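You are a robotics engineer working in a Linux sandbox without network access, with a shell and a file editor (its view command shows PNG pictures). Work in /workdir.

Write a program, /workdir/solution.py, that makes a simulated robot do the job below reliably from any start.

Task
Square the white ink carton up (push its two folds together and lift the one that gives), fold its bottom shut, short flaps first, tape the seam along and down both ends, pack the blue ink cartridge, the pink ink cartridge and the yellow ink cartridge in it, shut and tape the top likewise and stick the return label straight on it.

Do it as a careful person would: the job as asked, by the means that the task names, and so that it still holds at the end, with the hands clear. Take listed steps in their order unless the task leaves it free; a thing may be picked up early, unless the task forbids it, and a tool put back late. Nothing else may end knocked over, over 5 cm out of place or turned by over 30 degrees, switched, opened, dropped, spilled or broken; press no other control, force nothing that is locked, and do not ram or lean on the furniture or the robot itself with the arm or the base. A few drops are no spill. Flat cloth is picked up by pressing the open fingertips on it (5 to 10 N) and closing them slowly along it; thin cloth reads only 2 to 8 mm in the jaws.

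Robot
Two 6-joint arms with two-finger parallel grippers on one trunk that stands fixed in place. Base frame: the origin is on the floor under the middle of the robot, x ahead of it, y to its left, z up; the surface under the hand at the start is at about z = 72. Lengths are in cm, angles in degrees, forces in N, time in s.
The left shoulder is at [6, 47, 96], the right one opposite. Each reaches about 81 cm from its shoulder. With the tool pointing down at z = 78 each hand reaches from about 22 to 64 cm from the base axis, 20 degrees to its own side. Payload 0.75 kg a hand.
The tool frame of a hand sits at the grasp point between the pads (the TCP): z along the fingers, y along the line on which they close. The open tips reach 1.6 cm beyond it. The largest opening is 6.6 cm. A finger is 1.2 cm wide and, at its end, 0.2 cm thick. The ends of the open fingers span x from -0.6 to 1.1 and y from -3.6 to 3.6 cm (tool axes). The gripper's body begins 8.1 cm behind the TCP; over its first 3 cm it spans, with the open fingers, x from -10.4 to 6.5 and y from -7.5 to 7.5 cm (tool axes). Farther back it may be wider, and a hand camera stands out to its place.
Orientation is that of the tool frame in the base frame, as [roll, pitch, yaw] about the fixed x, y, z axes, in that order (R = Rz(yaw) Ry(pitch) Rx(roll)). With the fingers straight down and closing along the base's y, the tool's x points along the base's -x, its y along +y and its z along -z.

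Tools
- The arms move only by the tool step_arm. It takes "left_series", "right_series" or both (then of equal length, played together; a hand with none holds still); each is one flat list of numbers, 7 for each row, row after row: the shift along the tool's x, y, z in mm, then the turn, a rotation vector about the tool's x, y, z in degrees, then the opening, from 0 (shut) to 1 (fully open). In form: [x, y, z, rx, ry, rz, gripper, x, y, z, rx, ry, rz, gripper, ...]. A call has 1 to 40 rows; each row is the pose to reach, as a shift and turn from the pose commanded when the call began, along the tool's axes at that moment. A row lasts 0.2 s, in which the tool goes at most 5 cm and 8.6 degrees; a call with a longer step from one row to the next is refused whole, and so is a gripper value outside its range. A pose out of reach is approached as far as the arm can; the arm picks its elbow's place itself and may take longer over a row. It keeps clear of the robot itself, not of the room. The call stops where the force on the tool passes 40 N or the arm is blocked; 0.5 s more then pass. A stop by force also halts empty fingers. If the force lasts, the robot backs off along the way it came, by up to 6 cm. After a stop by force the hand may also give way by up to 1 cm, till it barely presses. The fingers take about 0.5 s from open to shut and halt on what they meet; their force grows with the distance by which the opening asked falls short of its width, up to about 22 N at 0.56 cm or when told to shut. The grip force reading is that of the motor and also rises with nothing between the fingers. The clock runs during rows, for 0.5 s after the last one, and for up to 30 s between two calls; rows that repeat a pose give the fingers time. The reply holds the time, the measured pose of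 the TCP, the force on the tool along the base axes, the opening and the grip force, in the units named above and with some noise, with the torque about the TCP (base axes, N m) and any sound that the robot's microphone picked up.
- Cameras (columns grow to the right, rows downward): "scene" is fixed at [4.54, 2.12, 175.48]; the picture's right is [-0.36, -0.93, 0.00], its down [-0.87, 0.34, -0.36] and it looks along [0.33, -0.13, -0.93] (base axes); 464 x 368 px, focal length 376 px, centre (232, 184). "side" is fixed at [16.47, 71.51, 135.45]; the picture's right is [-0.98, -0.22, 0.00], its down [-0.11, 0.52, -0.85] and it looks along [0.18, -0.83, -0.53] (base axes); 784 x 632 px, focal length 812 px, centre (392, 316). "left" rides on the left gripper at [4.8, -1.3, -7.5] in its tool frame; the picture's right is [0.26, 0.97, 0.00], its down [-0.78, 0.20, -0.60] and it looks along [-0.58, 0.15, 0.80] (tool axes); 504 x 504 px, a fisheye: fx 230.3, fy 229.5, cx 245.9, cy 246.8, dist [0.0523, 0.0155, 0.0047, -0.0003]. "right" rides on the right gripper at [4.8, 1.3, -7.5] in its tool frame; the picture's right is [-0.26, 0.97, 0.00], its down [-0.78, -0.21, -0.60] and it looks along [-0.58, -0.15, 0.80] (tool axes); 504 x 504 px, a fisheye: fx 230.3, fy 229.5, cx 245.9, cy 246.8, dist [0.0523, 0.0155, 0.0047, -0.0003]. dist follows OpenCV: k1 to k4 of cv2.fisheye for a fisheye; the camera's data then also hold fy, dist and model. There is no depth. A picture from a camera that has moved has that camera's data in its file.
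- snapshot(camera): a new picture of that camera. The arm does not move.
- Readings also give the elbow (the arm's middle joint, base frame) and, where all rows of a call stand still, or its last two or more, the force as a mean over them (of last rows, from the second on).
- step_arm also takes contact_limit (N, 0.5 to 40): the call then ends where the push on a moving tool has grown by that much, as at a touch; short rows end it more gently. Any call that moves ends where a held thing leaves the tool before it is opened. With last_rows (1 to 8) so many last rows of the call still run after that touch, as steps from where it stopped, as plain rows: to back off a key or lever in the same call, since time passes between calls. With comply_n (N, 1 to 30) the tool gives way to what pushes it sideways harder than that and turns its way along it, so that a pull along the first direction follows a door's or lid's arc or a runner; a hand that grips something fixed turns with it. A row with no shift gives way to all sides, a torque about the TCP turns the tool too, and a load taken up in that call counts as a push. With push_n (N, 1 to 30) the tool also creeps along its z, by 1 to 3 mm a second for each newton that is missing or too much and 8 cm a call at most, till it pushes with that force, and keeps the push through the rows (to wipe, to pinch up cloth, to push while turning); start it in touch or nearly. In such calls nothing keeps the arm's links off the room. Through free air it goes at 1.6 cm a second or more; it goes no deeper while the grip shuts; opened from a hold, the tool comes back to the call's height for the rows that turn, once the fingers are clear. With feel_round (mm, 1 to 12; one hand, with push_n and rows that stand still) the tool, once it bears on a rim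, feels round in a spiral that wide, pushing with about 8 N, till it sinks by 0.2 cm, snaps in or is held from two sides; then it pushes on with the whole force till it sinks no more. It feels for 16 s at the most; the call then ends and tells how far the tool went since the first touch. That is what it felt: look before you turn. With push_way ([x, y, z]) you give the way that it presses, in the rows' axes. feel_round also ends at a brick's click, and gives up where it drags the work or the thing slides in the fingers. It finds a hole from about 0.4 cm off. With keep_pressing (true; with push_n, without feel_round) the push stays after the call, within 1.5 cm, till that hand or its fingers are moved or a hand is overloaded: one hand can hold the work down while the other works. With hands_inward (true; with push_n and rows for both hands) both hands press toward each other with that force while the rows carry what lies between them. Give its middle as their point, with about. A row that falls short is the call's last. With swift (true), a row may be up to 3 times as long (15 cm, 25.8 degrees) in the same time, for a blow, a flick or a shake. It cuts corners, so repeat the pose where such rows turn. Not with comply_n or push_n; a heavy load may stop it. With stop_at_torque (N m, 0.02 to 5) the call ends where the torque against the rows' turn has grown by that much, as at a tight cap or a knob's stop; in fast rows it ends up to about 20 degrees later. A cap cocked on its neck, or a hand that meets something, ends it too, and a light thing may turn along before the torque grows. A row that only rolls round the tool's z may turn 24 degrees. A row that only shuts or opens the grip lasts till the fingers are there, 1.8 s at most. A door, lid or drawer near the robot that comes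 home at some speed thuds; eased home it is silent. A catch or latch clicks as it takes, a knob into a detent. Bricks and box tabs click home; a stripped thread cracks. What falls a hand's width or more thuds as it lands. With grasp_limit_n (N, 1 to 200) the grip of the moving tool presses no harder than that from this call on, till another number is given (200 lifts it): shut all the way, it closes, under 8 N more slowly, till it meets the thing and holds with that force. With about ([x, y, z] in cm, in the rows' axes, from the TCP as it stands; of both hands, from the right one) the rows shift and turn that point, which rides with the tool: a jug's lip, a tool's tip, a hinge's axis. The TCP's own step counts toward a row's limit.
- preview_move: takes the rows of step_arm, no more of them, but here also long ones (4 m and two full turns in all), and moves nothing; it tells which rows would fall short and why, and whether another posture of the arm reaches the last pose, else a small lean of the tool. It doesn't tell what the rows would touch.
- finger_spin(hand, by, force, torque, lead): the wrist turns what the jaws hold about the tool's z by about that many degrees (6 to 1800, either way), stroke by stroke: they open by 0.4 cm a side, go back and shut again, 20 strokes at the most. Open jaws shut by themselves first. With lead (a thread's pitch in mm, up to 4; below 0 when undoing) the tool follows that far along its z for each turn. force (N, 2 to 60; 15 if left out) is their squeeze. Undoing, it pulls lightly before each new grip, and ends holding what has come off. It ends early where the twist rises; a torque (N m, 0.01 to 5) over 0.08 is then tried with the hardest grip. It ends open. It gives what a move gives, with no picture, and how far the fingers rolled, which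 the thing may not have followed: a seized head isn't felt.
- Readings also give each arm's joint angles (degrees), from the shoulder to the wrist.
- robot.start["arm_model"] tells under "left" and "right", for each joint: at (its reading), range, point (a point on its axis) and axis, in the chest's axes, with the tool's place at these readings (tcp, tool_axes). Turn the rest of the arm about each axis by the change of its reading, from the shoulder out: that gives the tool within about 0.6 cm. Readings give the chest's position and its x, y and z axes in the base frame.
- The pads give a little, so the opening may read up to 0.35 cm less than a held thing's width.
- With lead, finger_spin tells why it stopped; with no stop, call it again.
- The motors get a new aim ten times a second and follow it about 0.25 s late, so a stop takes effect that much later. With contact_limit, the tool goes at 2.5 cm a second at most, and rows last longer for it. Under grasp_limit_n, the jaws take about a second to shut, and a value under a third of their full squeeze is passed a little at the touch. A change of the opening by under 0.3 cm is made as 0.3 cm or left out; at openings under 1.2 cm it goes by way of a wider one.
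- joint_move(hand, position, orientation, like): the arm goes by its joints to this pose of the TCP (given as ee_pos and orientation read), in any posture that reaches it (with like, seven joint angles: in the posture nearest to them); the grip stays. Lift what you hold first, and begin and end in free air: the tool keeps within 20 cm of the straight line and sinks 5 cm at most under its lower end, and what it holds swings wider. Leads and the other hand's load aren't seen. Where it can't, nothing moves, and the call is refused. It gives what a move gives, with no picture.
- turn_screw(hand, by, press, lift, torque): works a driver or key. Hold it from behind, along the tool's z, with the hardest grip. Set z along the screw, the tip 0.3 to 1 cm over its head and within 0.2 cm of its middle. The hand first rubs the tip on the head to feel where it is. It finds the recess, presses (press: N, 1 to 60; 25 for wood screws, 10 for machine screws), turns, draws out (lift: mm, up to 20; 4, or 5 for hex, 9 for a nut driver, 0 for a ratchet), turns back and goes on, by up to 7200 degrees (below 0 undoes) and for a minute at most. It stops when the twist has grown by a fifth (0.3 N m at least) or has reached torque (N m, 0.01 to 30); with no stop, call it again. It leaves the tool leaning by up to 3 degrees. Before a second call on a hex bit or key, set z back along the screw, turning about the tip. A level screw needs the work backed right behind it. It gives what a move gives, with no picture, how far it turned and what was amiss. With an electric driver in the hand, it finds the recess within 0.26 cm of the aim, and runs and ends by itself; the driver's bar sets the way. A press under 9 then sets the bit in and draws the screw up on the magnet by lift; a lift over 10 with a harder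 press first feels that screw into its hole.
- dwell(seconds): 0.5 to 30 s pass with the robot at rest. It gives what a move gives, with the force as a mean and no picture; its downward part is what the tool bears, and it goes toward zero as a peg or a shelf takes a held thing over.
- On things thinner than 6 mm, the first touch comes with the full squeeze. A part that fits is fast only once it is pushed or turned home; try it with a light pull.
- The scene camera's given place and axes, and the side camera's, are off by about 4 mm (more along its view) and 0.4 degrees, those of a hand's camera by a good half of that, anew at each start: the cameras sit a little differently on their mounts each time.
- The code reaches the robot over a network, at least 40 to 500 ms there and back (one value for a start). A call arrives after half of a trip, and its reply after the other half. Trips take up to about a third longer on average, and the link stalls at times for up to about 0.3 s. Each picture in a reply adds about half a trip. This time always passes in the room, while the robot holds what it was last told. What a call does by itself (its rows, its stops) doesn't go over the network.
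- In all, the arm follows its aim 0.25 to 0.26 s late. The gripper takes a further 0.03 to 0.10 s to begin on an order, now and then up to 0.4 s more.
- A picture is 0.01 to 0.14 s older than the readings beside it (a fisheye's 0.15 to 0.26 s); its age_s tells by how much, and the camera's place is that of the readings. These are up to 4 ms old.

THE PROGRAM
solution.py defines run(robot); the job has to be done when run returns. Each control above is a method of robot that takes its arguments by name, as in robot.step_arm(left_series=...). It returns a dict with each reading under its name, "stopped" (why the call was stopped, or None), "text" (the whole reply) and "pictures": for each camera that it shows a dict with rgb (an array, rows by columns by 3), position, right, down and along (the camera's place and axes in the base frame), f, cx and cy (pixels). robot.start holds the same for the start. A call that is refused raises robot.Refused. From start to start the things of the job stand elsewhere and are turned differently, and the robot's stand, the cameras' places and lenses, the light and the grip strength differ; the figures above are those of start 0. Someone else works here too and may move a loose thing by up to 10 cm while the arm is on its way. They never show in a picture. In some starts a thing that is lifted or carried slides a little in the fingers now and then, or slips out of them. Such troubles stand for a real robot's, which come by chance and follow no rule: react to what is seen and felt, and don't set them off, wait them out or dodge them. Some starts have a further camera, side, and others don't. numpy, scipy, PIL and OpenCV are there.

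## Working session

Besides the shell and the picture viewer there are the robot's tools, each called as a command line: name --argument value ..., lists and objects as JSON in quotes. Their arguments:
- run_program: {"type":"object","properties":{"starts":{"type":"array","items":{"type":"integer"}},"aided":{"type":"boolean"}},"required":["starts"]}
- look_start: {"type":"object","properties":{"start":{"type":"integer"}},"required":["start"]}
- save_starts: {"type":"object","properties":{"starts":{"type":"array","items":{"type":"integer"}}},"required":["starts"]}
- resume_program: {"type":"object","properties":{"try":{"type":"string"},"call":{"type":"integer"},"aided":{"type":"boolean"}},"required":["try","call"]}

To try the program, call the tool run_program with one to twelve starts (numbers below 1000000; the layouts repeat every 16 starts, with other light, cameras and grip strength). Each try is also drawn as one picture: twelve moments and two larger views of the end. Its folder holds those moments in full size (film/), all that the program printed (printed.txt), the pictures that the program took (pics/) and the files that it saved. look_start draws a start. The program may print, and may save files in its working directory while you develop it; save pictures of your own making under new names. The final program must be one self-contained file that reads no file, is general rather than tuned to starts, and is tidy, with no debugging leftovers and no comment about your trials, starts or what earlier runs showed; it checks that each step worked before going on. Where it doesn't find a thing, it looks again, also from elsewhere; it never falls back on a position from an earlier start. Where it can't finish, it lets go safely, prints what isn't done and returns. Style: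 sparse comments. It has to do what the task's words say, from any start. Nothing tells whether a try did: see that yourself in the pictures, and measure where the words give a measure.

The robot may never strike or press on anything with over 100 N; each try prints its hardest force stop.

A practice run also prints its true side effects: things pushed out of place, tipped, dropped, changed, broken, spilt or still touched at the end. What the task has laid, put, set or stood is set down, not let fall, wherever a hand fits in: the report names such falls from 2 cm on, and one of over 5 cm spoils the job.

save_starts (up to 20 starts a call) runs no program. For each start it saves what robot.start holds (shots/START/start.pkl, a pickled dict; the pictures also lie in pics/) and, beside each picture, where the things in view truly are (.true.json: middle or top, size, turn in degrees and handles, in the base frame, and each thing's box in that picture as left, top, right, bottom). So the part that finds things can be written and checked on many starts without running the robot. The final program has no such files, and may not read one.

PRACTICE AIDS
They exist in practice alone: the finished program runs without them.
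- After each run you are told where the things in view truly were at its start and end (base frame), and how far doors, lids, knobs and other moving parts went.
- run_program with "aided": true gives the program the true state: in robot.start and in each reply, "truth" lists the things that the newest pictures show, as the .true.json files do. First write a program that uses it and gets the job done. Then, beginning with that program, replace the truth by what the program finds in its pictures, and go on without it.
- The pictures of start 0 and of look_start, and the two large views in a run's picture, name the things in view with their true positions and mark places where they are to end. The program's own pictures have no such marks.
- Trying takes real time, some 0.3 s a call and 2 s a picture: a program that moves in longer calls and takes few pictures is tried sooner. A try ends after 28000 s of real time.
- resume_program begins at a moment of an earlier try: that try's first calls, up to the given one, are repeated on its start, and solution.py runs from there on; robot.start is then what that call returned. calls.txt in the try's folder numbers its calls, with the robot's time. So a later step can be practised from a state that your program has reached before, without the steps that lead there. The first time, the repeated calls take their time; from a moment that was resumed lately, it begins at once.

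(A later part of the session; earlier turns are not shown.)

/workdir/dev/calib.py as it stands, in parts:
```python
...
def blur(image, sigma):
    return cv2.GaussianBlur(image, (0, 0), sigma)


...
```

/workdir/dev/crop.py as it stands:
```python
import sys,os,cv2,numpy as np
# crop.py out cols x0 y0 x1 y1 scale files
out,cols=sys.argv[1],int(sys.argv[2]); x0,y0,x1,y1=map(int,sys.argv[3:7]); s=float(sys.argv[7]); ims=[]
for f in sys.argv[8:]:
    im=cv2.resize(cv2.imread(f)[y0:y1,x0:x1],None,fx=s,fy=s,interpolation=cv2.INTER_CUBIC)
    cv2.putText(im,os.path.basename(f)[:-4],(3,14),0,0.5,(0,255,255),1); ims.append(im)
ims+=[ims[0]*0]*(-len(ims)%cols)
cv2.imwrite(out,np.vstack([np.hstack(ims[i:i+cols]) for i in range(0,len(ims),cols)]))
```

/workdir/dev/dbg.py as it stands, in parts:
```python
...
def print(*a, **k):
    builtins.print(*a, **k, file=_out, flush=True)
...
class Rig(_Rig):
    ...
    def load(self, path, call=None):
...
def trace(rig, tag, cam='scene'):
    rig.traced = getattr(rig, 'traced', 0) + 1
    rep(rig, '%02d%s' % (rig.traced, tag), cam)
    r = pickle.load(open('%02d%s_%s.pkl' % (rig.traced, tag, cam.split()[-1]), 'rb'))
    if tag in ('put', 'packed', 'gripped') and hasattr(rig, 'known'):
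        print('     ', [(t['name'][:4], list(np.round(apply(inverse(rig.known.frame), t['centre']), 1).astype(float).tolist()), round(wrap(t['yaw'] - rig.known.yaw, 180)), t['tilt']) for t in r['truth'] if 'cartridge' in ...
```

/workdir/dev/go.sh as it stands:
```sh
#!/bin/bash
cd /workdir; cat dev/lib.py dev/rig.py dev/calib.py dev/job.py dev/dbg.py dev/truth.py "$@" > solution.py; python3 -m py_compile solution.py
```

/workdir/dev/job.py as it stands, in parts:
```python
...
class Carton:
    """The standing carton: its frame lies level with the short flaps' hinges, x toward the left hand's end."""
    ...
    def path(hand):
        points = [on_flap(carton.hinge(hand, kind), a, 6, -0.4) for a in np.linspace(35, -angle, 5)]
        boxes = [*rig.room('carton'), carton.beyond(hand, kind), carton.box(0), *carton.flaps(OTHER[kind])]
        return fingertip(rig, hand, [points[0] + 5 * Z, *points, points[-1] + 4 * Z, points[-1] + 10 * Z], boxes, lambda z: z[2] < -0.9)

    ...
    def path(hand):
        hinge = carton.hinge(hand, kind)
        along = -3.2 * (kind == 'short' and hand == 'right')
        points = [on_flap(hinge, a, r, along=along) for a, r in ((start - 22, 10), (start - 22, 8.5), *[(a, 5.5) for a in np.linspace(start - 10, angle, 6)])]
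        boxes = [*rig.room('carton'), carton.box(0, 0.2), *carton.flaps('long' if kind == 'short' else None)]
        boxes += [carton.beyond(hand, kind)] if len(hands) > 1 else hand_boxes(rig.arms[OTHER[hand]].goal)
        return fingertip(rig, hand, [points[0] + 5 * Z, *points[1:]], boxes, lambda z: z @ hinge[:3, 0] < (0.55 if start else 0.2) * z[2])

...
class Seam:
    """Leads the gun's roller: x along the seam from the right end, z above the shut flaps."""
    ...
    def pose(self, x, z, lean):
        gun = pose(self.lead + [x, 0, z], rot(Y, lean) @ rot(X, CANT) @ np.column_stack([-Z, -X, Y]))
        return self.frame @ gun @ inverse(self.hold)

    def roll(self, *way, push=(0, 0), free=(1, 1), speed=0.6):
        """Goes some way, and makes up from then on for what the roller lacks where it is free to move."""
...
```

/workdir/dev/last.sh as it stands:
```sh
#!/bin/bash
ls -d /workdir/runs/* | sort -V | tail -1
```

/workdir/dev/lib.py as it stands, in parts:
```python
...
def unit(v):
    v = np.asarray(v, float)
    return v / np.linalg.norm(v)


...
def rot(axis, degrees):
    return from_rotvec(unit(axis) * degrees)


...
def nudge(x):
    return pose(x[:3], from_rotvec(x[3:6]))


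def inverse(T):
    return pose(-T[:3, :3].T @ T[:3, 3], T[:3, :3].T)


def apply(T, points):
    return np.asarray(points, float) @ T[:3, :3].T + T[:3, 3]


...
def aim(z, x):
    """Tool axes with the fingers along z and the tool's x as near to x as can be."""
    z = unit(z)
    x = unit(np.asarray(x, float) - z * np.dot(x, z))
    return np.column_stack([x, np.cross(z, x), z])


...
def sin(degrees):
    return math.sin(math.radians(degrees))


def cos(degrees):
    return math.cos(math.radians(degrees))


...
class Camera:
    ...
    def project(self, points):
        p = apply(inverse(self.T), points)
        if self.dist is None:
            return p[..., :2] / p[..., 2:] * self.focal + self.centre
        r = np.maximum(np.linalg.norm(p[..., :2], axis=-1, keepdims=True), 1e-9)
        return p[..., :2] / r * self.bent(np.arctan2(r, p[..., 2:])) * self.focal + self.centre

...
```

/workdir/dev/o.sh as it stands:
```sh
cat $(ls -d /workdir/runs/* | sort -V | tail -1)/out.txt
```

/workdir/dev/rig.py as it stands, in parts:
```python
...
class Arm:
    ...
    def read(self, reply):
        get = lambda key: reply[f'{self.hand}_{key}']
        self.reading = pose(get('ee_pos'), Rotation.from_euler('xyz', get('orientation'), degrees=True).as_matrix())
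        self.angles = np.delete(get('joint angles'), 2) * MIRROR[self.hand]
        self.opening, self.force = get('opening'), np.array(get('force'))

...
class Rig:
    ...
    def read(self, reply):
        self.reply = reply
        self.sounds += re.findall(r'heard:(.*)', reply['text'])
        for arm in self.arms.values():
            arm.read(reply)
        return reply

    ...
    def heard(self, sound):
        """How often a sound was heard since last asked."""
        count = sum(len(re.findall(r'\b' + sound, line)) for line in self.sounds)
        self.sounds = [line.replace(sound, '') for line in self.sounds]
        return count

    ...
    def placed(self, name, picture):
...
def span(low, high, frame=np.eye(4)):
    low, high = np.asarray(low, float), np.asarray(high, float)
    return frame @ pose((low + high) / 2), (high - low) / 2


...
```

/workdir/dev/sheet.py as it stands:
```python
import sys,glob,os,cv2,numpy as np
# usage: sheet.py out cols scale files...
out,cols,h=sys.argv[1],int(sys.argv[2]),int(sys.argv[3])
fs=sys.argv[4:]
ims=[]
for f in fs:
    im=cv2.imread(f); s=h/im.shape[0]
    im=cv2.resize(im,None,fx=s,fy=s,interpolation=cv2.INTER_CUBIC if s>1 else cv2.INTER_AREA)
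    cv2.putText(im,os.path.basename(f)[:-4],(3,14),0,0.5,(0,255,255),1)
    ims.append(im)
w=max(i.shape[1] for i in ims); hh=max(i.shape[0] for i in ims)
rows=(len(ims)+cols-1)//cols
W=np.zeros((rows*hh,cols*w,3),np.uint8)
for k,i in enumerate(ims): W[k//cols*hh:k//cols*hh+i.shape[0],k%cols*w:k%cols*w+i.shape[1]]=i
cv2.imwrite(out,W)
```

```bash
cd /workdir; bash dev/o.sh | cut -c1-200
```

```text
  roll [10.5  1.4 50. ] (2, -6) true [10.77  0.23  1.15] lean 51 side 0.3 lead [-0.19 -0.16  0.  ] F [-2.  4.  0.]   bt=90 fb=90 ft=90    
  roll [12.08  1.3  50.  ] (0.16928452494347335, -5.38250339058088) true [11.31  0.04  1.22] lean 52 side 0.8 lead [-0.19 -0.19  0.  ] F [-2.  1.  0.]   bt=90 fb=90 ft=90    
  roll [12.7  0.9 50. ] (-2.121320343559642, -4.949747468305833) true [11.25  0.04  1.14] lean 53 side 1.0 lead [-0.19 -0.22  0.  ] F [-1.  0.  0.]   bt=90 fb=90 ft=90    
  roll [13.1   0.28 50.  ] (-4.014422817278204, -3.589485958200161) true [11.1   0.05  1.11] lean 54 side 1.6 lead [-0.19 -0.26  0.  ] F [ 3. -2.  2.]   bt=90 fb=90 ft=90    
  roll [13.2 -0.3 50. ] (-5.0, -2.0000000000000004) true [10.68 -0.14  1.28] lean 56 side 1.3 lead [-0.19 -0.16  0.  ] F [-2.  1. -0.]   bt=90 fb=90 ft=90    
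  roll [13.3 -1.  50. ] (-4, -2) true [10.75 -0.11  1.13] lean 56 side 1.4 lead [-0.19 -0.08  0.  ] F [ 2. -3.  4.]   bt=90 fb=90 ft=90    
  !! 544 ['heard: rip']
  roll [13.3 -2.  50. ] (-4, -2) true [10.35 -0.11  1.08] lean 58 side 1.6 lead [-0.19 -0.01  0.  ] F [ 5. -5.  6.]   bt=90 fb=90 ft=90    
  roll [13.3 -3.  50. ] (-4, -2) true [9.55 0.1  1.24] lean 62 side 2.0 lead [-0.19 -0.08  0.  ] F [-0. -1.  6.]   bt=90 fb=90 ft=90    
  roll [13.3 -4.  50. ] (-4, -2) true [8.73 1.75 1.14] lean 66 side 6.8 lead [-0.19 -1.31  0.  ] F [-3.  3.  4.]   bt=90 fb=90 ft=90    
  roll [13.3 -5.  50. ] (-4, -2) true [8.68 1.95 1.05] lean 69 side 11.1 lead [-0.19 -1.5   0.  ] F [-1.  1.  3.]   bt=90 fb=90 ft=90    
01leg l 38.8,1.5,82.5 lag -0.4,-0.4,0.2 F 1,-0,11 | r 21.3,11.2,92.7 lag -1.0,-0.0,-0.8 F 0,-1,3 |  C=[42.5, 1.0, 77.2]/-35/90 bt=90 fb=90 ft=90 lt=93 LW=87 rt=90
```

```bash
cd /workdir; sed -i "s/np.array(way\[-1\]), push, 'true'/np.array(way[-1]), np.round(push, 1), 'true'/" dev/job.py; cat > dev/e42.py <<'E'
def run(robot):
    rig = Rig(robot)
    rig.load('061_start11/ck_far.pkl')
    c = Carton(38.6, -5.76, 146, 'up', 92.6)
    seam = Seam(rig, c)
    seam.hold = pose([14.87, 2.91, 12.63], np.array([[.71, 0, .704], [0, -1, 0], [.704, 0, -.71]]))
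    seam.roll((11.3, 1.35, 45), push=(3, -7), free=(0, 0))
    seam.roll((12.5, 1.7, 50), (14, 1, 52), push=(2, 0), free=(0, 0))
    seam.roll((14, -1, 52), push=(1, -2), free=(0, 0))
    seam.roll((14, -2.5, 52), push=(1, -2), free=(0, 0))
    for z in (-2.5, -3.5, -4.5, -5.5):
        seam.roll((13.3, z, 52), push=(-5, -2), free=(0, 0), speed=0.4)
    trace(rig, 'leg', 'side scene')
    for lean in (44, 36, 30):
        seam.roll((13.3, -5.5, lean), push=(-4, 0), free=(0, 0), speed=1)
        if rig.heard('snap'):
            break
E
dev/go.sh dev/e42.py
```

```text
(no output)
```

resume_program --try "061_start11" --call 523 --aided true

```text
start 11: the program ran to its end; ended at 1022 s after 37 calls; force stops 0; side effects: ink carton front top is still touched; ink gun is still touched; picture: runs/064_start11/film.png
truly, at the start (base frame, cm): blue ink cartridge middle [34.3, -34.0, 74.6], turned 3.0 degrees; white ink carton inside top [43.3, 0.0, 79.8], turned -90.0 degrees; pink ink cartridge middle [56.4, -33.7, 74.6], turned -82.0 degrees; yellow ink cartridge middle [47.7, -34.0, 74.6], turned 2.0 degrees; return label middle [55.3, 25.5, 79.5], turned -90.0 degrees; white ink carton left bottom flap middle [39.3, 3.5, 72.8], turned to 0.0 degrees (shut 90.0, open 0.0); white ink carton front bottom flap middle [38.9, 0.0, 72.2], turned to 0.0 degrees (shut 90.0, open 0.0); white ink carton left wall middle [47.8, 3.5, 72.8], turned to 2.0 degrees (shut 90.0, open 0.0); white ink carton right bottom flap middle [39.3, -18.5, 72.4], turned to -0.0 degrees (shut 90.0, open 0.0); white ink carton back bottom flap middle [38.9, -15.0, 73.1], turned to 0.0 degrees (shut 90.0, open 0.0); white ink carton left top flap middle [56.3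, 3.5, 72.8], turned to 0.0 degrees (shut 90.0, open 0.0); white ink carton right wall middle [47.8, -18.5, 72.4], turned to 2.0 degrees (shut 90.0, open 0.0); white ink carton back wall middle [47.8, -15.0, 73.1], turned to 178.0 degrees (shut 90.0, open 0.0); white ink carton front top flap middle [56.7, 0.0, 72.2], turned to 0.0 degrees (shut 90.0, open 0.0); blue tape gun middle [51.2, -47.3, 74.9], turned -2.0 degrees; label feeder middle [57.9, 25.5, 75.7], turned -90.0 degrees
truly, at the end (base frame, cm): white ink carton middle [42.5, 1.0, 77.2], turned -35.0 degrees; return label middle [55.3, 25.5, 79.5], turned -90.0 degrees; white ink carton front top flap middle [40.3, -2.1, 82.3], turned to 90.3 degrees (shut 90.0, open 0.0); white ink carton left top flap middle [32.4, -1.1, 81.7], turned to 93.4 degrees (shut 90.0, open 0.0); blue tape gun middle [25.5, 4.3, 91.3], turned -41.0 degrees; white ink carton back top flap middle [36.4, -8.8, 82.3], turned to 90.2 degrees (shut 90.0, open 0.0); white ink carton left wall middle [29.2, 0.9, 77.2], turned to 87.4 degrees (shut 90.0, open 0.0); white ink carton right top flap middle [44.3, -9.8, 81.9], turned to 90.0 degrees (shut 90.0, open 0.0); white ink carton back wall middle [34.3, -12.0, 77.2], turned to 92.6 degrees (shut 90.0, open 0.0); white ink carton right wall middle [47.6, -11.9, 77.2], turned to 87.4 degrees (shut 90.0, open 0.0); label feeder middle [57.9, 25.5, 75.7], turned -90.0 degrees
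truly, parts that move: white ink carton left bottom flap turns from 90 (shut) to 0 (open) degrees: 0 at the start, 0 to 0 on the way, 0 at the end; white ink carton front bottom flap turns from 90 (shut) to 0 (open) degrees: 0 at the start, 0 to 0 on the way, 0 at the end; white ink carton left wall turns from 90 (shut) to 0 (open) degrees: 2 at the start, 2 to 87.4 on the way, 87.4 at the end; white ink carton right bottom flap turns from 90 (shut) to 0 (open) degrees: -0 at the start, -0 to -0 on the way, -0 at the end; white ink carton back bottom flap turns from 90 (shut) to 0 (open) degrees: 0 at the start, 0 to 0 on the way, 0 at the end; white ink carton left top flap turns from 90 (shut) to 0 (open) degrees: 0 at the start, 0 to 93.4 on the way, 93.4 at the end; white ink carton right wall turns from 90 (shut) to 0 (open) degrees: 2 at the start, 2 to 87.4 on the way, 87.4 at the end; white ink carton back wall turns from 90 (shut) to 0 (open) degrees: 178 at the start, 92.6 to 178 on the way, 92.6 at the end
```

```bash
cd /workdir; bash dev/o.sh | cut -c1-200
```

```text
  roll [11.3   1.35 45.  ] [ 3 -7] true [12.37  1.45  0.66] lean 47 side 3.4 lead [ 0.   -1.01  0.  ] F [0. 2. 1.]   bt=90 ft=90   
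  roll [14  1 52] [2 0] true [14.62  0.19  0.52] lean 53 side 3.1 lead [ 0.   -1.15  0.  ] F [-3.  3. -5.]   bt=90 ft=90   
  roll [14 -1 52] [ 1 -2] true [14.37  0.28 -1.85] lean 53 side 3.6 lead [ 0.   -1.34  0.  ] F [-2.  4. -5.]   bt=90 ft=90   
  roll [14.  -2.5 52. ] [ 1 -2] true [14.31 -0.03 -3.35] lean 53 side 3.5 lead [ 0.   -1.33  0.  ] F [-4.  5. -6.]   bt=90 ft=90   
  roll [13.3 -2.5 52. ] [-5 -2] true [13.58  0.39 -4.03] lean 51 side 5.1 lead [ 0.  -1.5  0. ] F [ 5. -3. -4.]   bt=90 ft=90   
  roll [13.3 -3.5 52. ] [-5 -2] true [13.41  0.01 -4.65] lean 51 side 4.6 lead [ 0.  -1.5  0. ] F [-1.  2. -4.]   bt=90 ft=90   
  roll [13.3 -4.5 52. ] [-5 -2] true [13.42  0.03 -5.85] lean 51 side 4.6 lead [ 0.  -1.5  0. ] F [-0.  3. -4.]   bt=90 ft=90   
  roll [13.3 -5.5 52. ] [-5 -2] true [13.53 -0.   -7.02] lean 51 side 4.6 lead [ 0.  -1.5  0. ] F [ 0.  3. -5.]   bt=90 ft=90   
01leg l 38.8,1.5,82.5 lag -0.4,-0.4,0.2 F 0,1,11 | r 20.1,11.6,89.7 lag -0.6,0.3,0.9 F -2,-2,-5 |  C=[42.5, 1.0, 77.2]/-35/90 bt=90 ft=90 lt=93 LW=87 rt=90
  roll [13.3 -5.5 44. ] [-4  0] true [13.45 -0.24 -6.76] lean 43 side 3.8 lead [ 0.   -1.33  0.  ] F [ 0.  2. -6.]   bt=90 ft=90   
  roll [13.3 -5.5 36. ] [-4  0] true [13.96 -0.13 -6.32] lean 35 side 3.7 lead [ 0.   -1.24  0.  ] F [ 6. -4. -2.]   bt=90 ft=90   
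  roll [13.3 -5.5 30. ] [-4  0] true [14.38 -0.37 -5.87] lean 29 side 2.5 lead [ 0.   -0.99  0.  ] F [ 5. -1. -2.]   bt=90 ft=90   
```

```bash
cd /workdir; L=$(bash dev/last.sh); ls $L/film | tail -4; grep -c heard $L/replies.txt; python3 dev/crop.py /tmp/a.png 2 280 120 560 430 2.2 $L/01leg_side.png runs/063_start11/01leg_side.png; python3 dev/sheet.py /tmp/b.png 2 682 /tmp/a.png $L/film/$(ls $L/film | tail -1)
```

```text
08_1014s.png
09_1017s.png
10_1022s.png
11_1022s.png
0
```

View /tmp/a.png

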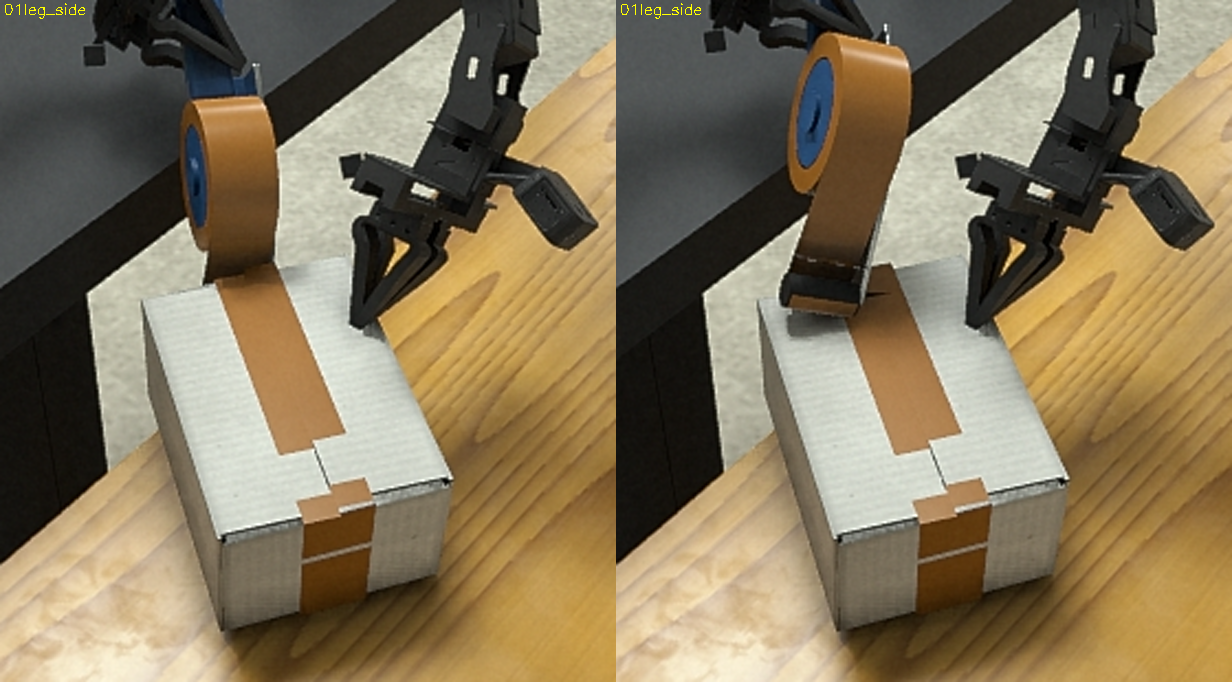

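```bash
cd /workdir; cat > dev/env.py <<'E'
import sys, glob, pickle, json, os, time
os.chdir('/workdir')
for _f in ('lib', 'rig', 'calib', 'see'):
    if os.path.exists(f'dev/{_f}.py'): exec(open(f'dev/{_f}.py').read())
np.set_printoptions(precision=2, suppress=True, linewidth=200)
def loadpic(f):
    d = pickle.load(open(f, 'rb'))
    c = Camera(d['pic']); c.__dict__.update(d['cam'])
    return c, d
def thing(d, name):
    return next((t for t in d['truth'] or [] if t['name'] == name), None)
def true_hold(d):
    t = thing(d, 'blue tape gun')
    if not t: return None
    c, h = apply(inverse(d['at']['right']), [t['centre'], t['handles'][0]])
    v = np.sign(c[1] - h[1]) * Y
    d = c - h
    u = unit([d[0], 0, d[2]])
    R = np.column_stack([u, v, np.cross(u, v)])
    R = R @ rot(Z, math.degrees(math.atan2(d @ v, d @ u) - math.atan2(1.75, 9.35)))
    return pose(c - R @ [-14.15, 5.05, 0], R)
def ring(c, r, w, n=24):
    return np.array([[c[0] + r * cos(a), c[1] + r * sin(a), w] for a in np.linspace(0, 360, n, endpoint=False)])
def draw(im, cam, P, col=(0, 0, 255), s=1):
    for p in cam.project(P): cv2.circle(im, (int((p[0] + .5) * s * 8 - 4), int((p[1] + .5) * s * 8 - 4)), 8, col, -1, cv2.LINE_AA, 3)
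def edges(box, n=20):
    F, h = box
    P = []
    for a in range(3):
        for s in itertools.product((-1, 1), repeat=2):
            for t in np.linspace(-1, 1, n): P.append(np.insert(np.array(s, float), a, t) * h)
    return apply(F, P)
def sheet(ims, cols, out='/tmp/a.png'):
    ims = list(ims) + [ims[0] * 0] * (-len(ims) % cols)
    cv2.imwrite(out, np.vstack([np.hstack(ims[i:i + cols]) for i in range(0, len(ims), cols)]))
E
cat > /tmp/g.py <<'E'
exec(open('/workdir/dev/env.py').read())
fs = sorted(glob.glob('runs/06[01]_start11/fish*_right.pkl'))
ims = []
for f in [fs[0], fs[5], fs[-8]]:
    c, d = loadpic(f); H = true_hold(d); G = d['at']['right'] @ H
    print(f, H[:3, 3], apply(inverse(G), c.T[:3, 3]))
    im = c.rgb[..., ::-1].copy()
    draw(im, c, apply(G, np.vstack([ring((-10.45, 5.98), 3.7, 2.5), ring((-10.45, 5.98), 5.35, 2.45), edges(span([-29.5, 2.25, -1.6], [-16.7, 4.45, 1.6]))])))
    ims.append(im)
for k in (3, 4, 2):
    c, d = loadpic('runs/062_start11/v%d_right.pkl' % k); t = thing(d, 'blue tape gun'); G = placed(*t['centre'], t['yaw']) @ pose([14.15, -5.05, 0])
    im = c.rgb[..., ::-1].copy()
    draw(im, c, apply(G, np.vstack([ring((-10.45, 5.98), 3.7, 2.5), ring((-10.45, 5.98), 5.35, 2.45), edges(span([-29.5, 2.25, -1.6], [-16.7, 4.45, 1.6]))])))
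    ims.append(im)
sheet(ims, 3)
E
python3 /tmp/g.py
```

```text
runs/060_start11/fish456_right.pkl [15.16  2.86 12.91] [-21.52   1.85   6.73]
runs/060_start11/fish491_right.pkl [18.99  4.05  5.88] [-18.13   2.3    6.9 ]
runs/061_start11/fish533_right.pkl [16.05  3.48 11.51] [-20.73   2.3    6.76]
```

View /tmp/a.png

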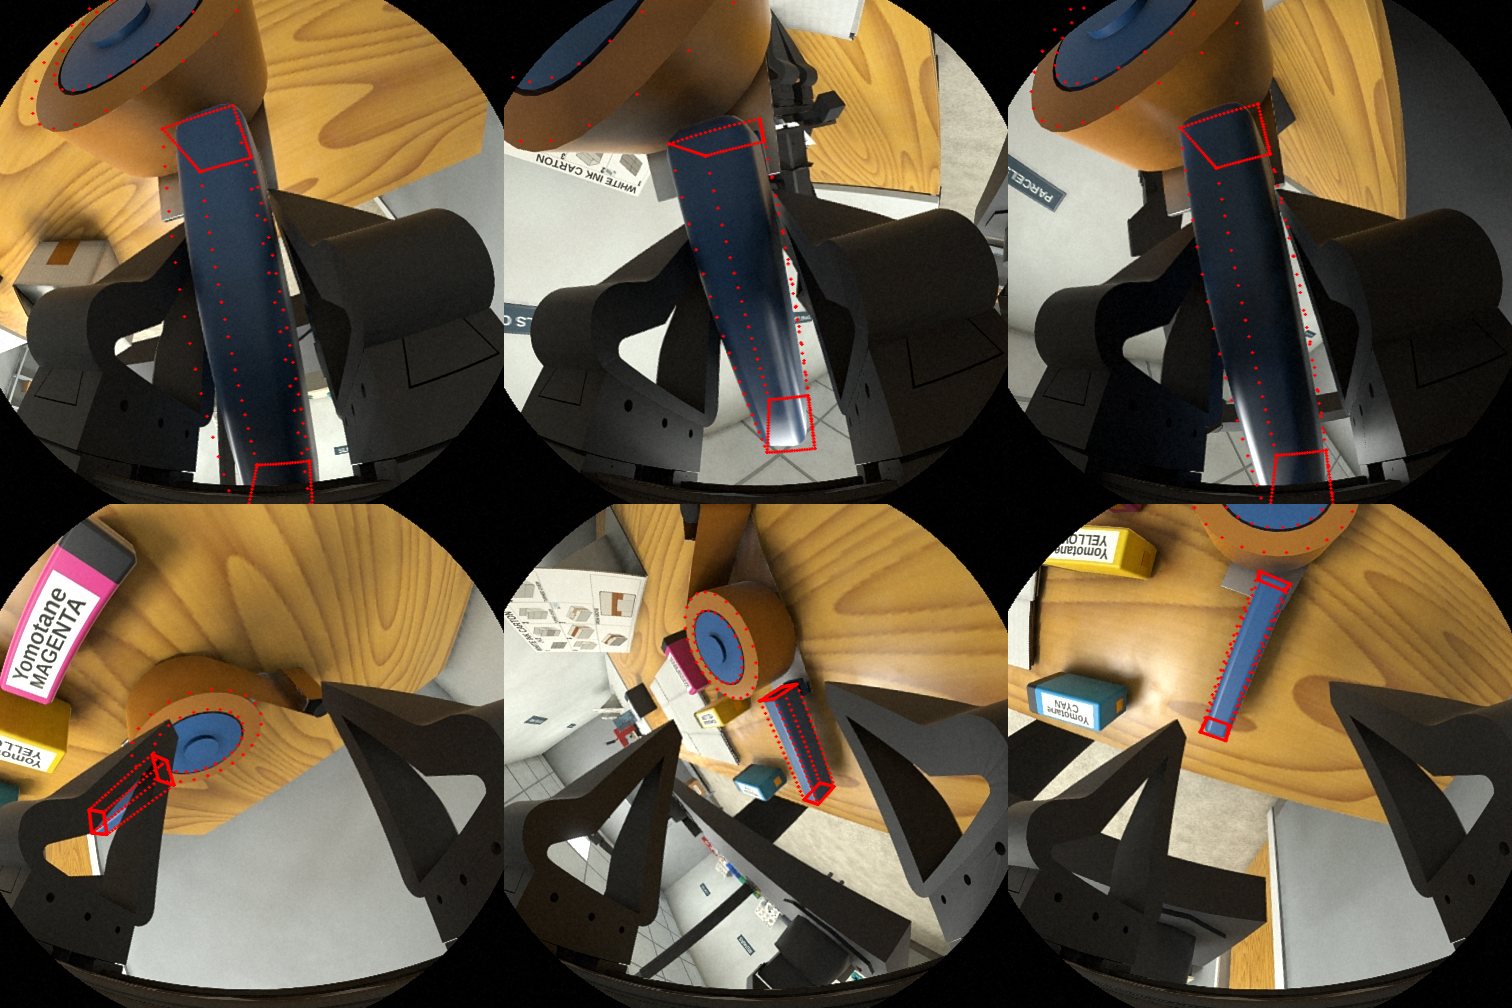

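```bash
cd /workdir; cat > dev/see.py <<'E'


def ramp(values, low, high):
    return np.clip((values - low) / (high - low), 0, 1).astype(np.float32)


def corners(box):
    frame, half = box
    return apply(frame, half * list(itertools.product((-1, 1), repeat=3)))


def disc(x, y, radius, *heights):
    return np.array([[x + radius * cos(a), y + radius * sin(a), z] for a in range(0, 360, 12) for z in heights])


def outline(camera, solids):
    """Points on the joint outline of convex solids, and points just ahead of them, as weights on all their corners."""
    points, total = np.vstack(solids), sum(map(len, solids))
    view = (points - camera.T[:3, 3]) @ aim(points.mean(0) - camera.T[:3, 3], camera.T[:3, 0])
    flat, pixels = (1000 * view[:, :2] / view[:, 2:]).astype(np.float32), camera.project(points)
    firsts = np.cumsum([0, *map(len, solids)])
    hulls = [first + cv2.convexHull(flat[first:last], returnPoints=False).ravel() for first, last in zip(firsts, firsts[1:])]
    here, ahead = [], []
    for rim in hulls:
        for i, j in zip(rim, np.roll(rim, -1)):
            count = round(np.linalg.norm(pixels[i] - pixels[j]) / 2.5)
            a, b = np.eye(1, total, i)[0], np.eye(1, total, j)[0]
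            for t in (np.arange(count) + 0.5) / max(count, 1):
                p = (a + t * (b - a)) @ view
                if all(other is rim or cv2.pointPolygonTest(flat[other], tuple(1000 * p[:2] / p[2]), True) < -1 for other in hulls):
                    here.append(a + t * (b - a))
                    ahead.append(a + (t + 0.01) * (b - a))
    return np.array(here), np.array(ahead)


def fit_outline(camera, likeness, solids, start, spread, searches=(6, 3, 2, 2)):
    """Adjusts the numbers that place some solids till these cover what is bright; gives also the share of outline found."""
    x = start = np.asarray(start, float)
    for search in searches:
        here, ahead = outline(camera, solids(x))
        seen = lambda weights, x: camera.project(weights @ np.vstack(solids(x)))
        pixels = seen(here, x)
        normals = (seen(ahead, x) - pixels) @ [[0, -1], [1, 0]]
        normals /= np.linalg.norm(normals, axis=1, keepdims=True)
        steps = np.arange(-search - 1.5, search + 1.6, 0.25)
        across = (pixels[:, None] + steps[:, None] * normals[:, None]).astype(np.float32)
        profiles = cv2.remap(likeness, across[..., 0], across[..., 1], cv2.INTER_LINEAR, borderValue=math.nan)
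        drops = np.nan_to_num(sum(profiles[:, k:k - 12] - profiles[:, 12 - k:len(steps) - k] for k in range(5)) / 5)
        best = (drops * (1 - 0.25 * (steps[6:-6] / search)**2)).argmax(1)
        weights = ramp(drops.max(1), 0.15, 0.5)
        targets = pixels + steps[6 + best, None] * normals
        errors = lambda x: ((seen(here, x) - targets) * normals).sum(1)
        x = least_squares(lambda x: np.r_[weights * errors(x), *[(x - start) / spread / 3] * 9], x, loss='cauchy', f_scale=search / 4, x_scale=spread, max_nfev=12).x
    return x, np.mean(weights * (np.abs(errors(x)) < 1.2))


def blueness(rgb):
    r, g, b = cv2.split(blur(rgb.astype(np.float32), 0.7))
    return ramp((b - r) / (b + r + 20), -0.15, 0.2)


def rounded(box, radius):
    frame, half = box
    return np.vstack([corners((frame, half - 0.7 * radius * (1 - axis))) for axis in np.eye(3)])


GUN_GRIP = pose([-19, 3.35, -0.9], np.diag([1., -1, -1]))
GUN_BLUE = [rounded(span([-29.5, 2.27, -1.6], [-16.7, 4.43, 1.6]), 0.4), disc(-10.45, 5.98, 3.7, 2.5)]
E
cat > /tmp/g.py <<'E'
exec(open('/workdir/dev/env.py').read())
# model check on the lying gun: joint fit of a pose and the shape in five views
views = []
for k in range(5):
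    c, d = loadpic('runs/062_start11/v%d_right.pkl' % k); t = thing(d, 'blue tape gun'); G = placed(*t['centre'], t['yaw']) @ pose([14.15, -5.05, 0])
    def solids(x): return [apply(G @ pose(x[:3]), s) for s in (rounded(span([-29.5, 2.27, -1.6], [-16.7, 4.43, 1.6]), .4), disc(-10.45, 5.98, 3.7, 2.5))]
    print(k, *fit_outline(c, blueness(c.rgb), solids, [0, 0, 0], [1, 1, 1], (10, 5, 3, 2)))
fs = sorted(glob.glob('runs/06[0134]_start11/fish*_right.pkl'))
ims = []
for n, f in enumerate(fs[::4]):
    c, d = loadpic(f); H = true_hold(d)
    if H is None: continue
    at = d['at']['right']
    hold = lambda x: pose(x[:3] * [1, 1, 1]) @ pose(R=rot(Y, x[3]) @ rot(Z, x[4]) @ rot(X, x[5])) @ inverse(GUN_GRIP)
    t0 = time.time()
    x, s = fit_outline(c, blueness(c.rgb), lambda x: [apply(at @ hold(x), s) for s in GUN_BLUE], [0, 0, 0, -44, 0, 0], [.5, .1, .5, 10, 3, 1], (40, 20, 8, 3, 2))
    print(f[5:8], f[-13:-10], x, '%.2f' % s, 'err', apply(inverse(H), hold(x)[:3, 3]), '%.1fs' % (time.time() - t0))
    if n in (0, 2, 9):
        im = c.rgb[..., ::-1].copy()
        S = [apply(at @ hold(x), s) for s in GUN_BLUE]
        draw(im, c, outline(c, S)[0][::2] @ np.vstack(S))
        ims += [im, cv2.cvtColor((255 * blueness(c.rgb)).astype(np.uint8), cv2.COLOR_GRAY2BGR)]
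sheet(ims[::2] + ims[1::2], 3)
E
python3 /tmp/g.py
```

```text
0 [-0.21 -0.11 -0.13] 0.3568313
1 [-0.12 -0.18 -0.09] 0.90476817
2 [-0.05 -0.15 -0.19] 0.6371531
3 [-0.28 -0.33 -0.15] 0.48700914
4 [-0.07  0.15 -0.23] 0.851388
060 456 [  0.77  -0.33   1.22 -41.97  -3.01  -0.26] 0.16 err [0.64 0.85 0.01] 0.1s
060 484 [ -3.95  -0.05   3.32 -80.12   2.92   0.86] 0.13 err [ -6.3   -0.21 -18.41] 0.1s
061 467 [  0.    -0.    -0.01 -44.7    0.29  -0.  ] 0.02 err [-0.98  0.05 -0.2 ] 0.1s
061 479 [  0.56   0.02   3.5  -87.26  -3.18  -3.18] 0.29 err [ -2.09   0.33 -15.15] 0.1s
061 491 [  0.6   -0.06   3.5  -86.64  -3.45  -3.06] 0.20 err [ -2.04   0.05 -15.01] 0.1s
061 503 [ -0.24  -0.19   3.47 -83.34  -5.86  -4.52] 0.15 err [ -2.41   2.14 -15.73] 0.1s
061 518 [ -2.04  -0.46   3.15 -94.36  -6.02  -0.32] 0.17 err [ -6.72   1.97 -19.91] 0.1s
061 530 [  0.16  -0.31   0.3  -34.76  -0.91   1.47] 0.12 err [-0.63  0.44  1.16] 0.1s
061 542 [ -2.53  -0.33   3.25 -73.32  -2.05  -1.46] 0.19 err [ -3.63   0.76 -15.99] 0.1s
061 556 [ -0.74   0.13   3.27 -80.73  -4.06 -24.27] 0.14 err [ -4.33   0.03 -17.36] 0.1s
063 532 [ -0.47  -0.2    3.42 -82.89  -5.23  -6.94] 0.14 err [ -3.     0.99 -16.51] 0.1s
063 544 [  0.19  -0.04  -0.1  -37.03  -4.39   0.33] 0.07 err [-0.58 -0.26  0.08] 0.1s
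064 523 [ -0.96  -0.03   3.41 -79.33  -5.67  -9.74] 0.15 err [ -2.27   1.1  -15.48] 0.1s
064 535 [  0.1   -0.02  -0.07 -36.66  -9.06   0.1 ] 0.05 err [-0.58  2.77  0.97] 0.1s
064 547 [  0.02  -0.    -0.1  -50.85   0.38   0.01] 0.01 err [-0.83  0.98 -3.84] 0.1s
```

View /tmp/a.png

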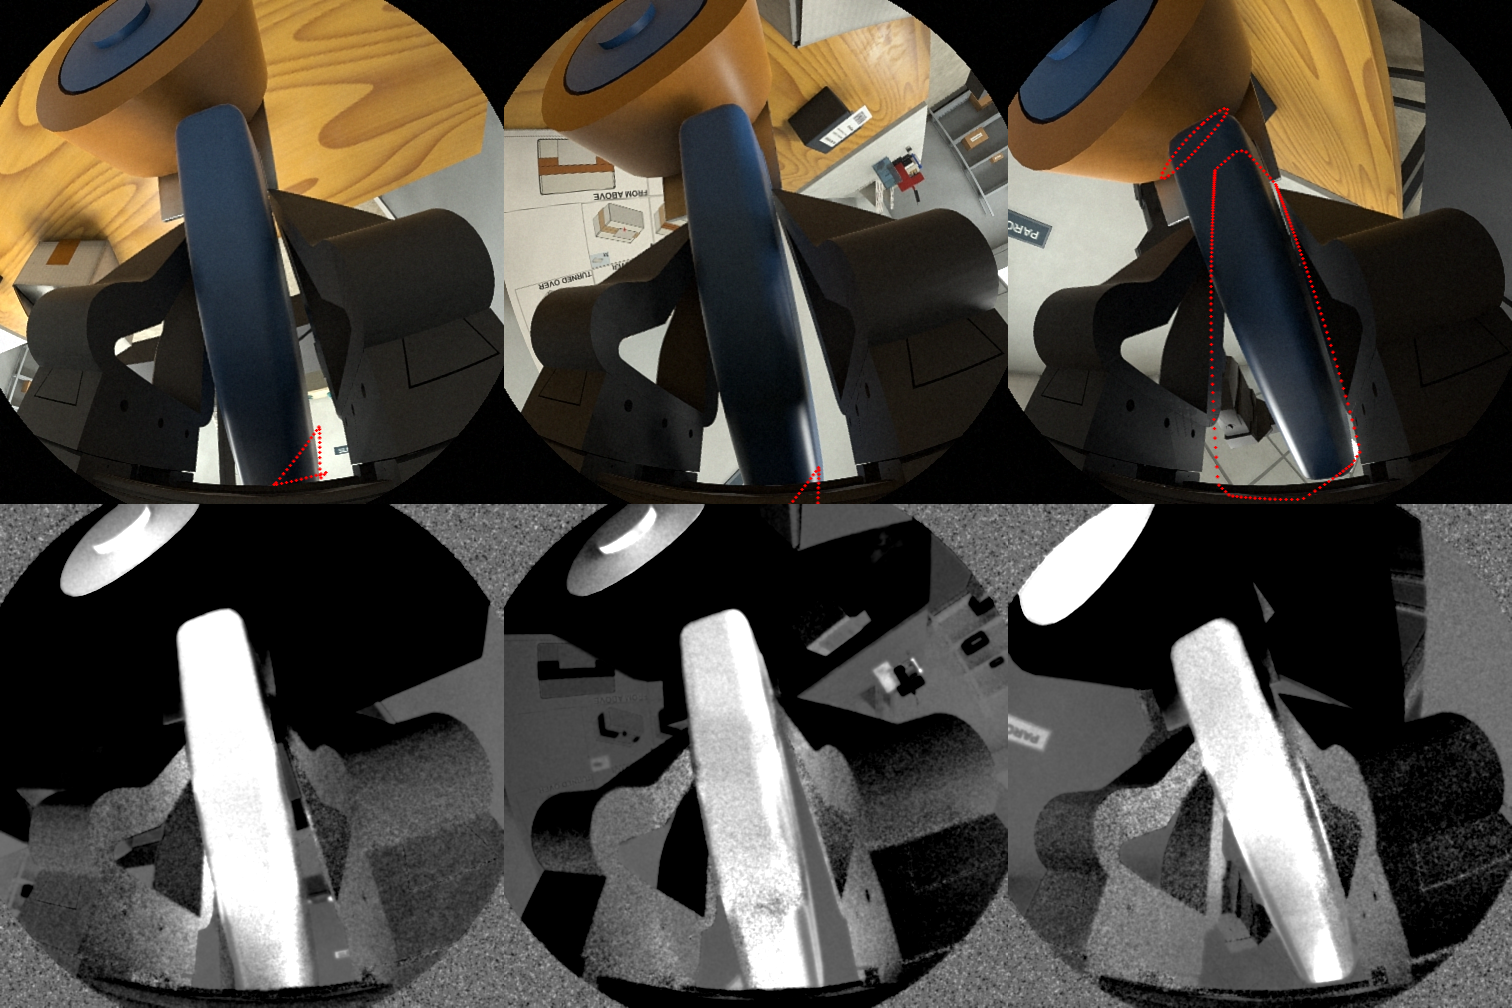

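```bash
cd /workdir; python3 - <<'E'
s = open('dev/see.py').read()
s = s.replace("""    view = (points - camera.T[:3, 3]) @ aim(points.mean(0) - camera.T[:3, 3], camera.T[:3, 0])
""", """    view = apply(inverse(camera.T), points)
""")
open('dev/see.py', 'w').write(s)
E
python3 /tmp/g.py
```

```text
0 [-0.21 -0.11 -0.13] 0.3568313
1 [-0.12 -0.18 -0.09] 0.90476817
2 [-0.05 -0.15 -0.19] 0.6371531
3 [-0.28 -0.33 -0.15] 0.48700914
4 [-0.07  0.15 -0.23] 0.851388
060 456 [  1.3   -0.39   1.35 -42.87  -0.14  -1.93] 0.37 err [ 0.99 -0.02  0.08] 0.1s
060 484 [  1.54  -0.07   0.73 -37.76   2.31  -6.87] 0.30 err [0.65 0.53 0.4 ] 0.1s
061 467 [  1.3    0.08   0.56 -46.4   -0.94  -3.94] 0.28 err [ 0.43  0.45 -0.01] 0.1s
061 479 [  1.37   0.21  -0.07 -50.35  -6.67  -2.97] 0.27 err [ 0.1   1.19 -0.66] 0.1s
061 491 [  2.42  -0.2    2.29 -51.87  -7.26  -8.71] 0.36 err [ 2.49  1.25 -1.77] 0.1s
061 503 [  1.33  -0.03   1.03 -40.15  -1.39  -5.17] 0.28 err [0.75 0.45 0.81] 0.1s
061 518 [  1.3   -0.32   1.   -40.06  -3.65  -2.18] 0.36 err [0.91 0.66 0.27] 0.1s
061 530 [  1.2   -0.36   0.9  -39.32  -1.26  -2.35] 0.31 err [0.73 0.64 0.11] 0.1s
061 542 [  1.24  -0.29   0.73 -38.04  -3.31  -1.26] 0.30 err [ 0.88  1.02 -0.5 ] 0.1s
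061 556 [  1.07  -0.33   0.45 -42.36 -11.26   0.73] 0.21 err [ 0.62  1.59 -3.64] 0.1s
063 532 [  1.1   -0.36   0.8  -38.41  -4.79  -3.1 ] 0.32 err [0.64 0.67 0.27] 0.1s
063 544 [  1.18  -0.19   0.75 -38.37  -9.58  -3.14] 0.34 err [ 1.02  1.55 -0.22] 0.1s
064 523 [  1.24  -0.33   0.95 -39.81  -4.3   -2.45] 0.36 err [0.9  0.56 0.04] 0.1s
064 535 [  1.19  -0.37   0.89 -39.36  -1.73  -2.21] 0.31 err [0.73 0.69 0.19] 0.1s
064 547 [  1.28  -0.37   0.88 -39.57   2.58  -1.45] 0.28 err [0.72 0.74 0.06] 0.1s
```

```bash
cd /workdir; cat > /tmp/g.py <<'E'
exec(open('/workdir/dev/env.py').read())
def rounded(box, radius):
    frame, half = box
    ways = [unit(d) for d in itertools.product((0, 1), repeat=3) if any(d)]
    return np.vstack([corners((frame, half - radius * (1 - way))) for way in ways])
def shape(s): return [rounded(span(s[:3], s[3:6]), s[6]), disc(*s[7:11])]
s0 = np.array([-29.5, 2.27, -1.6, -16.7, 4.43, 1.6, .4, -10.45, 5.98, 3.7, 2.5])
V = []
for k in (0, 1, 2, 3, 4):
    c, d = loadpic('runs/062_start11/v%d_right.pkl' % k); t = thing(d, 'blue tape gun'); G = placed(*t['centre'], t['yaw']) @ pose([14.15, -5.05, 0])
    V.append([c, G @ pose([-15, 4, 0]), np.zeros(6), np.array([.15] * 3 + [.3] * 3)])
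for f in sorted(glob.glob('runs/06[0134]_start11/fish*_right.pkl'))[::5]:
    c, d = loadpic(f); H = true_hold(d)
    if H is not None: V.append([c, d['at']['right'] @ H @ pose([-15, 4, 0]), np.zeros(6), np.array([.4] * 3 + [1] * 3)])
def solids(v, x, s): return [apply(v[1] @ nudge(x) @ pose([15, -4, 0]), p) for p in shape(s)]
s = s0.copy()
for search in (20, 12, 8, 5, 3, 3, 2):
    M = []
    for v in V:
        c = v[0]; like = blueness(c.rgb)
        here, ahead = outline(c, solids(v, v[2], s))
        P = np.vstack(solids(v, v[2], s))
        pixels = c.project(here @ P); normals = (c.project(ahead @ P) - pixels) @ [[0, -1], [1, 0]]
        normals /= np.linalg.norm(normals, axis=1, keepdims=True)
        steps = np.arange(-search - 1.5, search + 1.6, 0.25)
        across = (pixels[:, None] + steps[:, None] * normals[:, None]).astype(np.float32)
        profiles = cv2.remap(like, across[..., 0], across[..., 1], cv2.INTER_LINEAR, borderValue=math.nan)
        drops = np.nan_to_num(sum(profiles[:, k:k - 12] - profiles[:, 12 - k:len(steps) - k] for k in range(5)) / 5)
        best = (drops * (1 - 0.25 * (steps[6:-6] / search)**2)).argmax(1)
        w = ramp(drops.max(1), .15, .5); k = w > 0
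        M.append((here[k], (pixels + steps[6 + best, None] * normals)[k], normals[k], w[k]))
    def res(p):
        S = shape(p[:11]); out = [(p[:11] - s0) / .5]; S = np.vstack(S)
        for i, (v, m) in enumerate(zip(V, M)):
            x = p[11 + 6 * i:17 + 6 * i]
            out += [m[3] * ((v[0].project(m[0] @ apply(v[1] @ nudge(x) @ pose([15, -4, 0]), S)) - m[1]) * m[2]).sum(1), *[x / v[3] / 3] * 9]
        return np.concatenate(out)
    r = least_squares(res, np.r_[s, np.concatenate([v[2] for v in V])], loss='cauchy', f_scale=search / 4, max_nfev=6)
    s = r.x[:11]
    for i, v in enumerate(V): v[2] = r.x[11 + 6 * i:17 + 6 * i]
    print(search, s, np.median(np.abs(r.fun)))
for v in V: print(v[2], apply(pose([-15, 4, 0]) @ nudge(v[2]), [15, -4, 0]))
ims = []
for v in (V[5], V[10], V[14]):
    c = v[0]; im = c.rgb[..., ::-1].copy(); S = solids(v, v[2], s)
    draw(im, c, outline(c, S)[0][::3] @ np.vstack(S)); ims.append(im[:, :400])
sheet(ims, 3)
E
time python3 /tmp/g.py
```

```text
20 [-29.43   2.39  -1.58 -16.39   4.32   1.67   0.46 -10.58   6.19   3.53   2.44] 1.4292098349537146
12 [-29.43   2.42  -1.58 -16.38   4.43   1.72   0.42 -10.59   6.2    3.53   2.43] 0.7740794132308948
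8 [-29.43   2.43  -1.53 -16.3    4.47   1.6    0.41 -10.6    6.31   3.46   2.38] 0.5000582706873129
5 [-29.34   2.32  -1.26 -16.29   4.43   1.41   0.36 -10.46   6.3    3.59   2.36] 0.37298004767593906
3 [-29.29   2.31  -1.32 -16.26   4.41   1.38   0.33 -10.44   6.28   3.59   2.39] 0.2881495582545499
3 [-29.42   2.16  -1.15 -16.31   4.21   1.43   0.3  -10.52   5.98   3.63   2.53] 0.24593871959424674
2 [-29.39   2.16  -0.42 -16.33   4.26   1.47   0.36 -10.53   5.98   3.64   2.52] 0.1855797993085235
[-0.02 -0.09  0.08  0.08  0.04 -1.21] [-0.11 -0.41  0.06]
[-0.05 -0.13  0.15  0.04 -0.15 -0.66] [-0.1  -0.3   0.19]
[-0.14 -0.09  0.03  0.07  0.03 -0.58] [-0.18 -0.25  0.02]
[-0.09 -0.06  0.05  0.12  0.17 -0.01] [-0.09 -0.06 -0.  ]
[-0.04 -0.09 -0.04  0.01  0.27 -0.62] [-0.09 -0.25 -0.11]
[ 0.17 -0.02 -0.14 -1.88  0.45  0.14] [ 0.18  0.01 -0.12]
[ 0.09  0.52 -0.2  -1.34 -0.49  0.09] [0.09 0.55 0.02]
[ 0.06  0.24  0.14 -2.74  0.48 -0.94] [-0.01 -0.01  0.22]
[ 0.12  0.38  0.12 -3.64 -0.38  0.1 ] [0.13 0.42 0.47]
[ 0.25  0.42 -0.02 -3.36 -1.4  -0.03] [0.25 0.43 0.59]
[ 0.36  0.47 -0.21 -2.76 -0.56  0.09] [0.36 0.5  0.13]
[ 0.31  0.44 -0.24 -1.26  0.04 -0.08] [ 0.31  0.42 -0.16]
[ 0.37  0.42 -0.24 -1.72 -0.36  0.03] [ 0.37  0.43 -0.03]
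[ 0.23  0.43 -0.24 -2.97 -0.2   0.29] [0.25 0.51 0.02]
[ 0.36  0.46 -0.29 -4.22 -0.44  0.05] [0.36 0.49 0.12]
[ 0.28  0.49 -0.19 -2.1  -0.51  0.16] [0.29 0.54 0.09]
[ 0.31  0.44 -0.25 -1.15 -0.32 -0.45] [ 0.28  0.33 -0.09]
real	0m8.058s
user	0m12.338s
sys	0m0.188s
```

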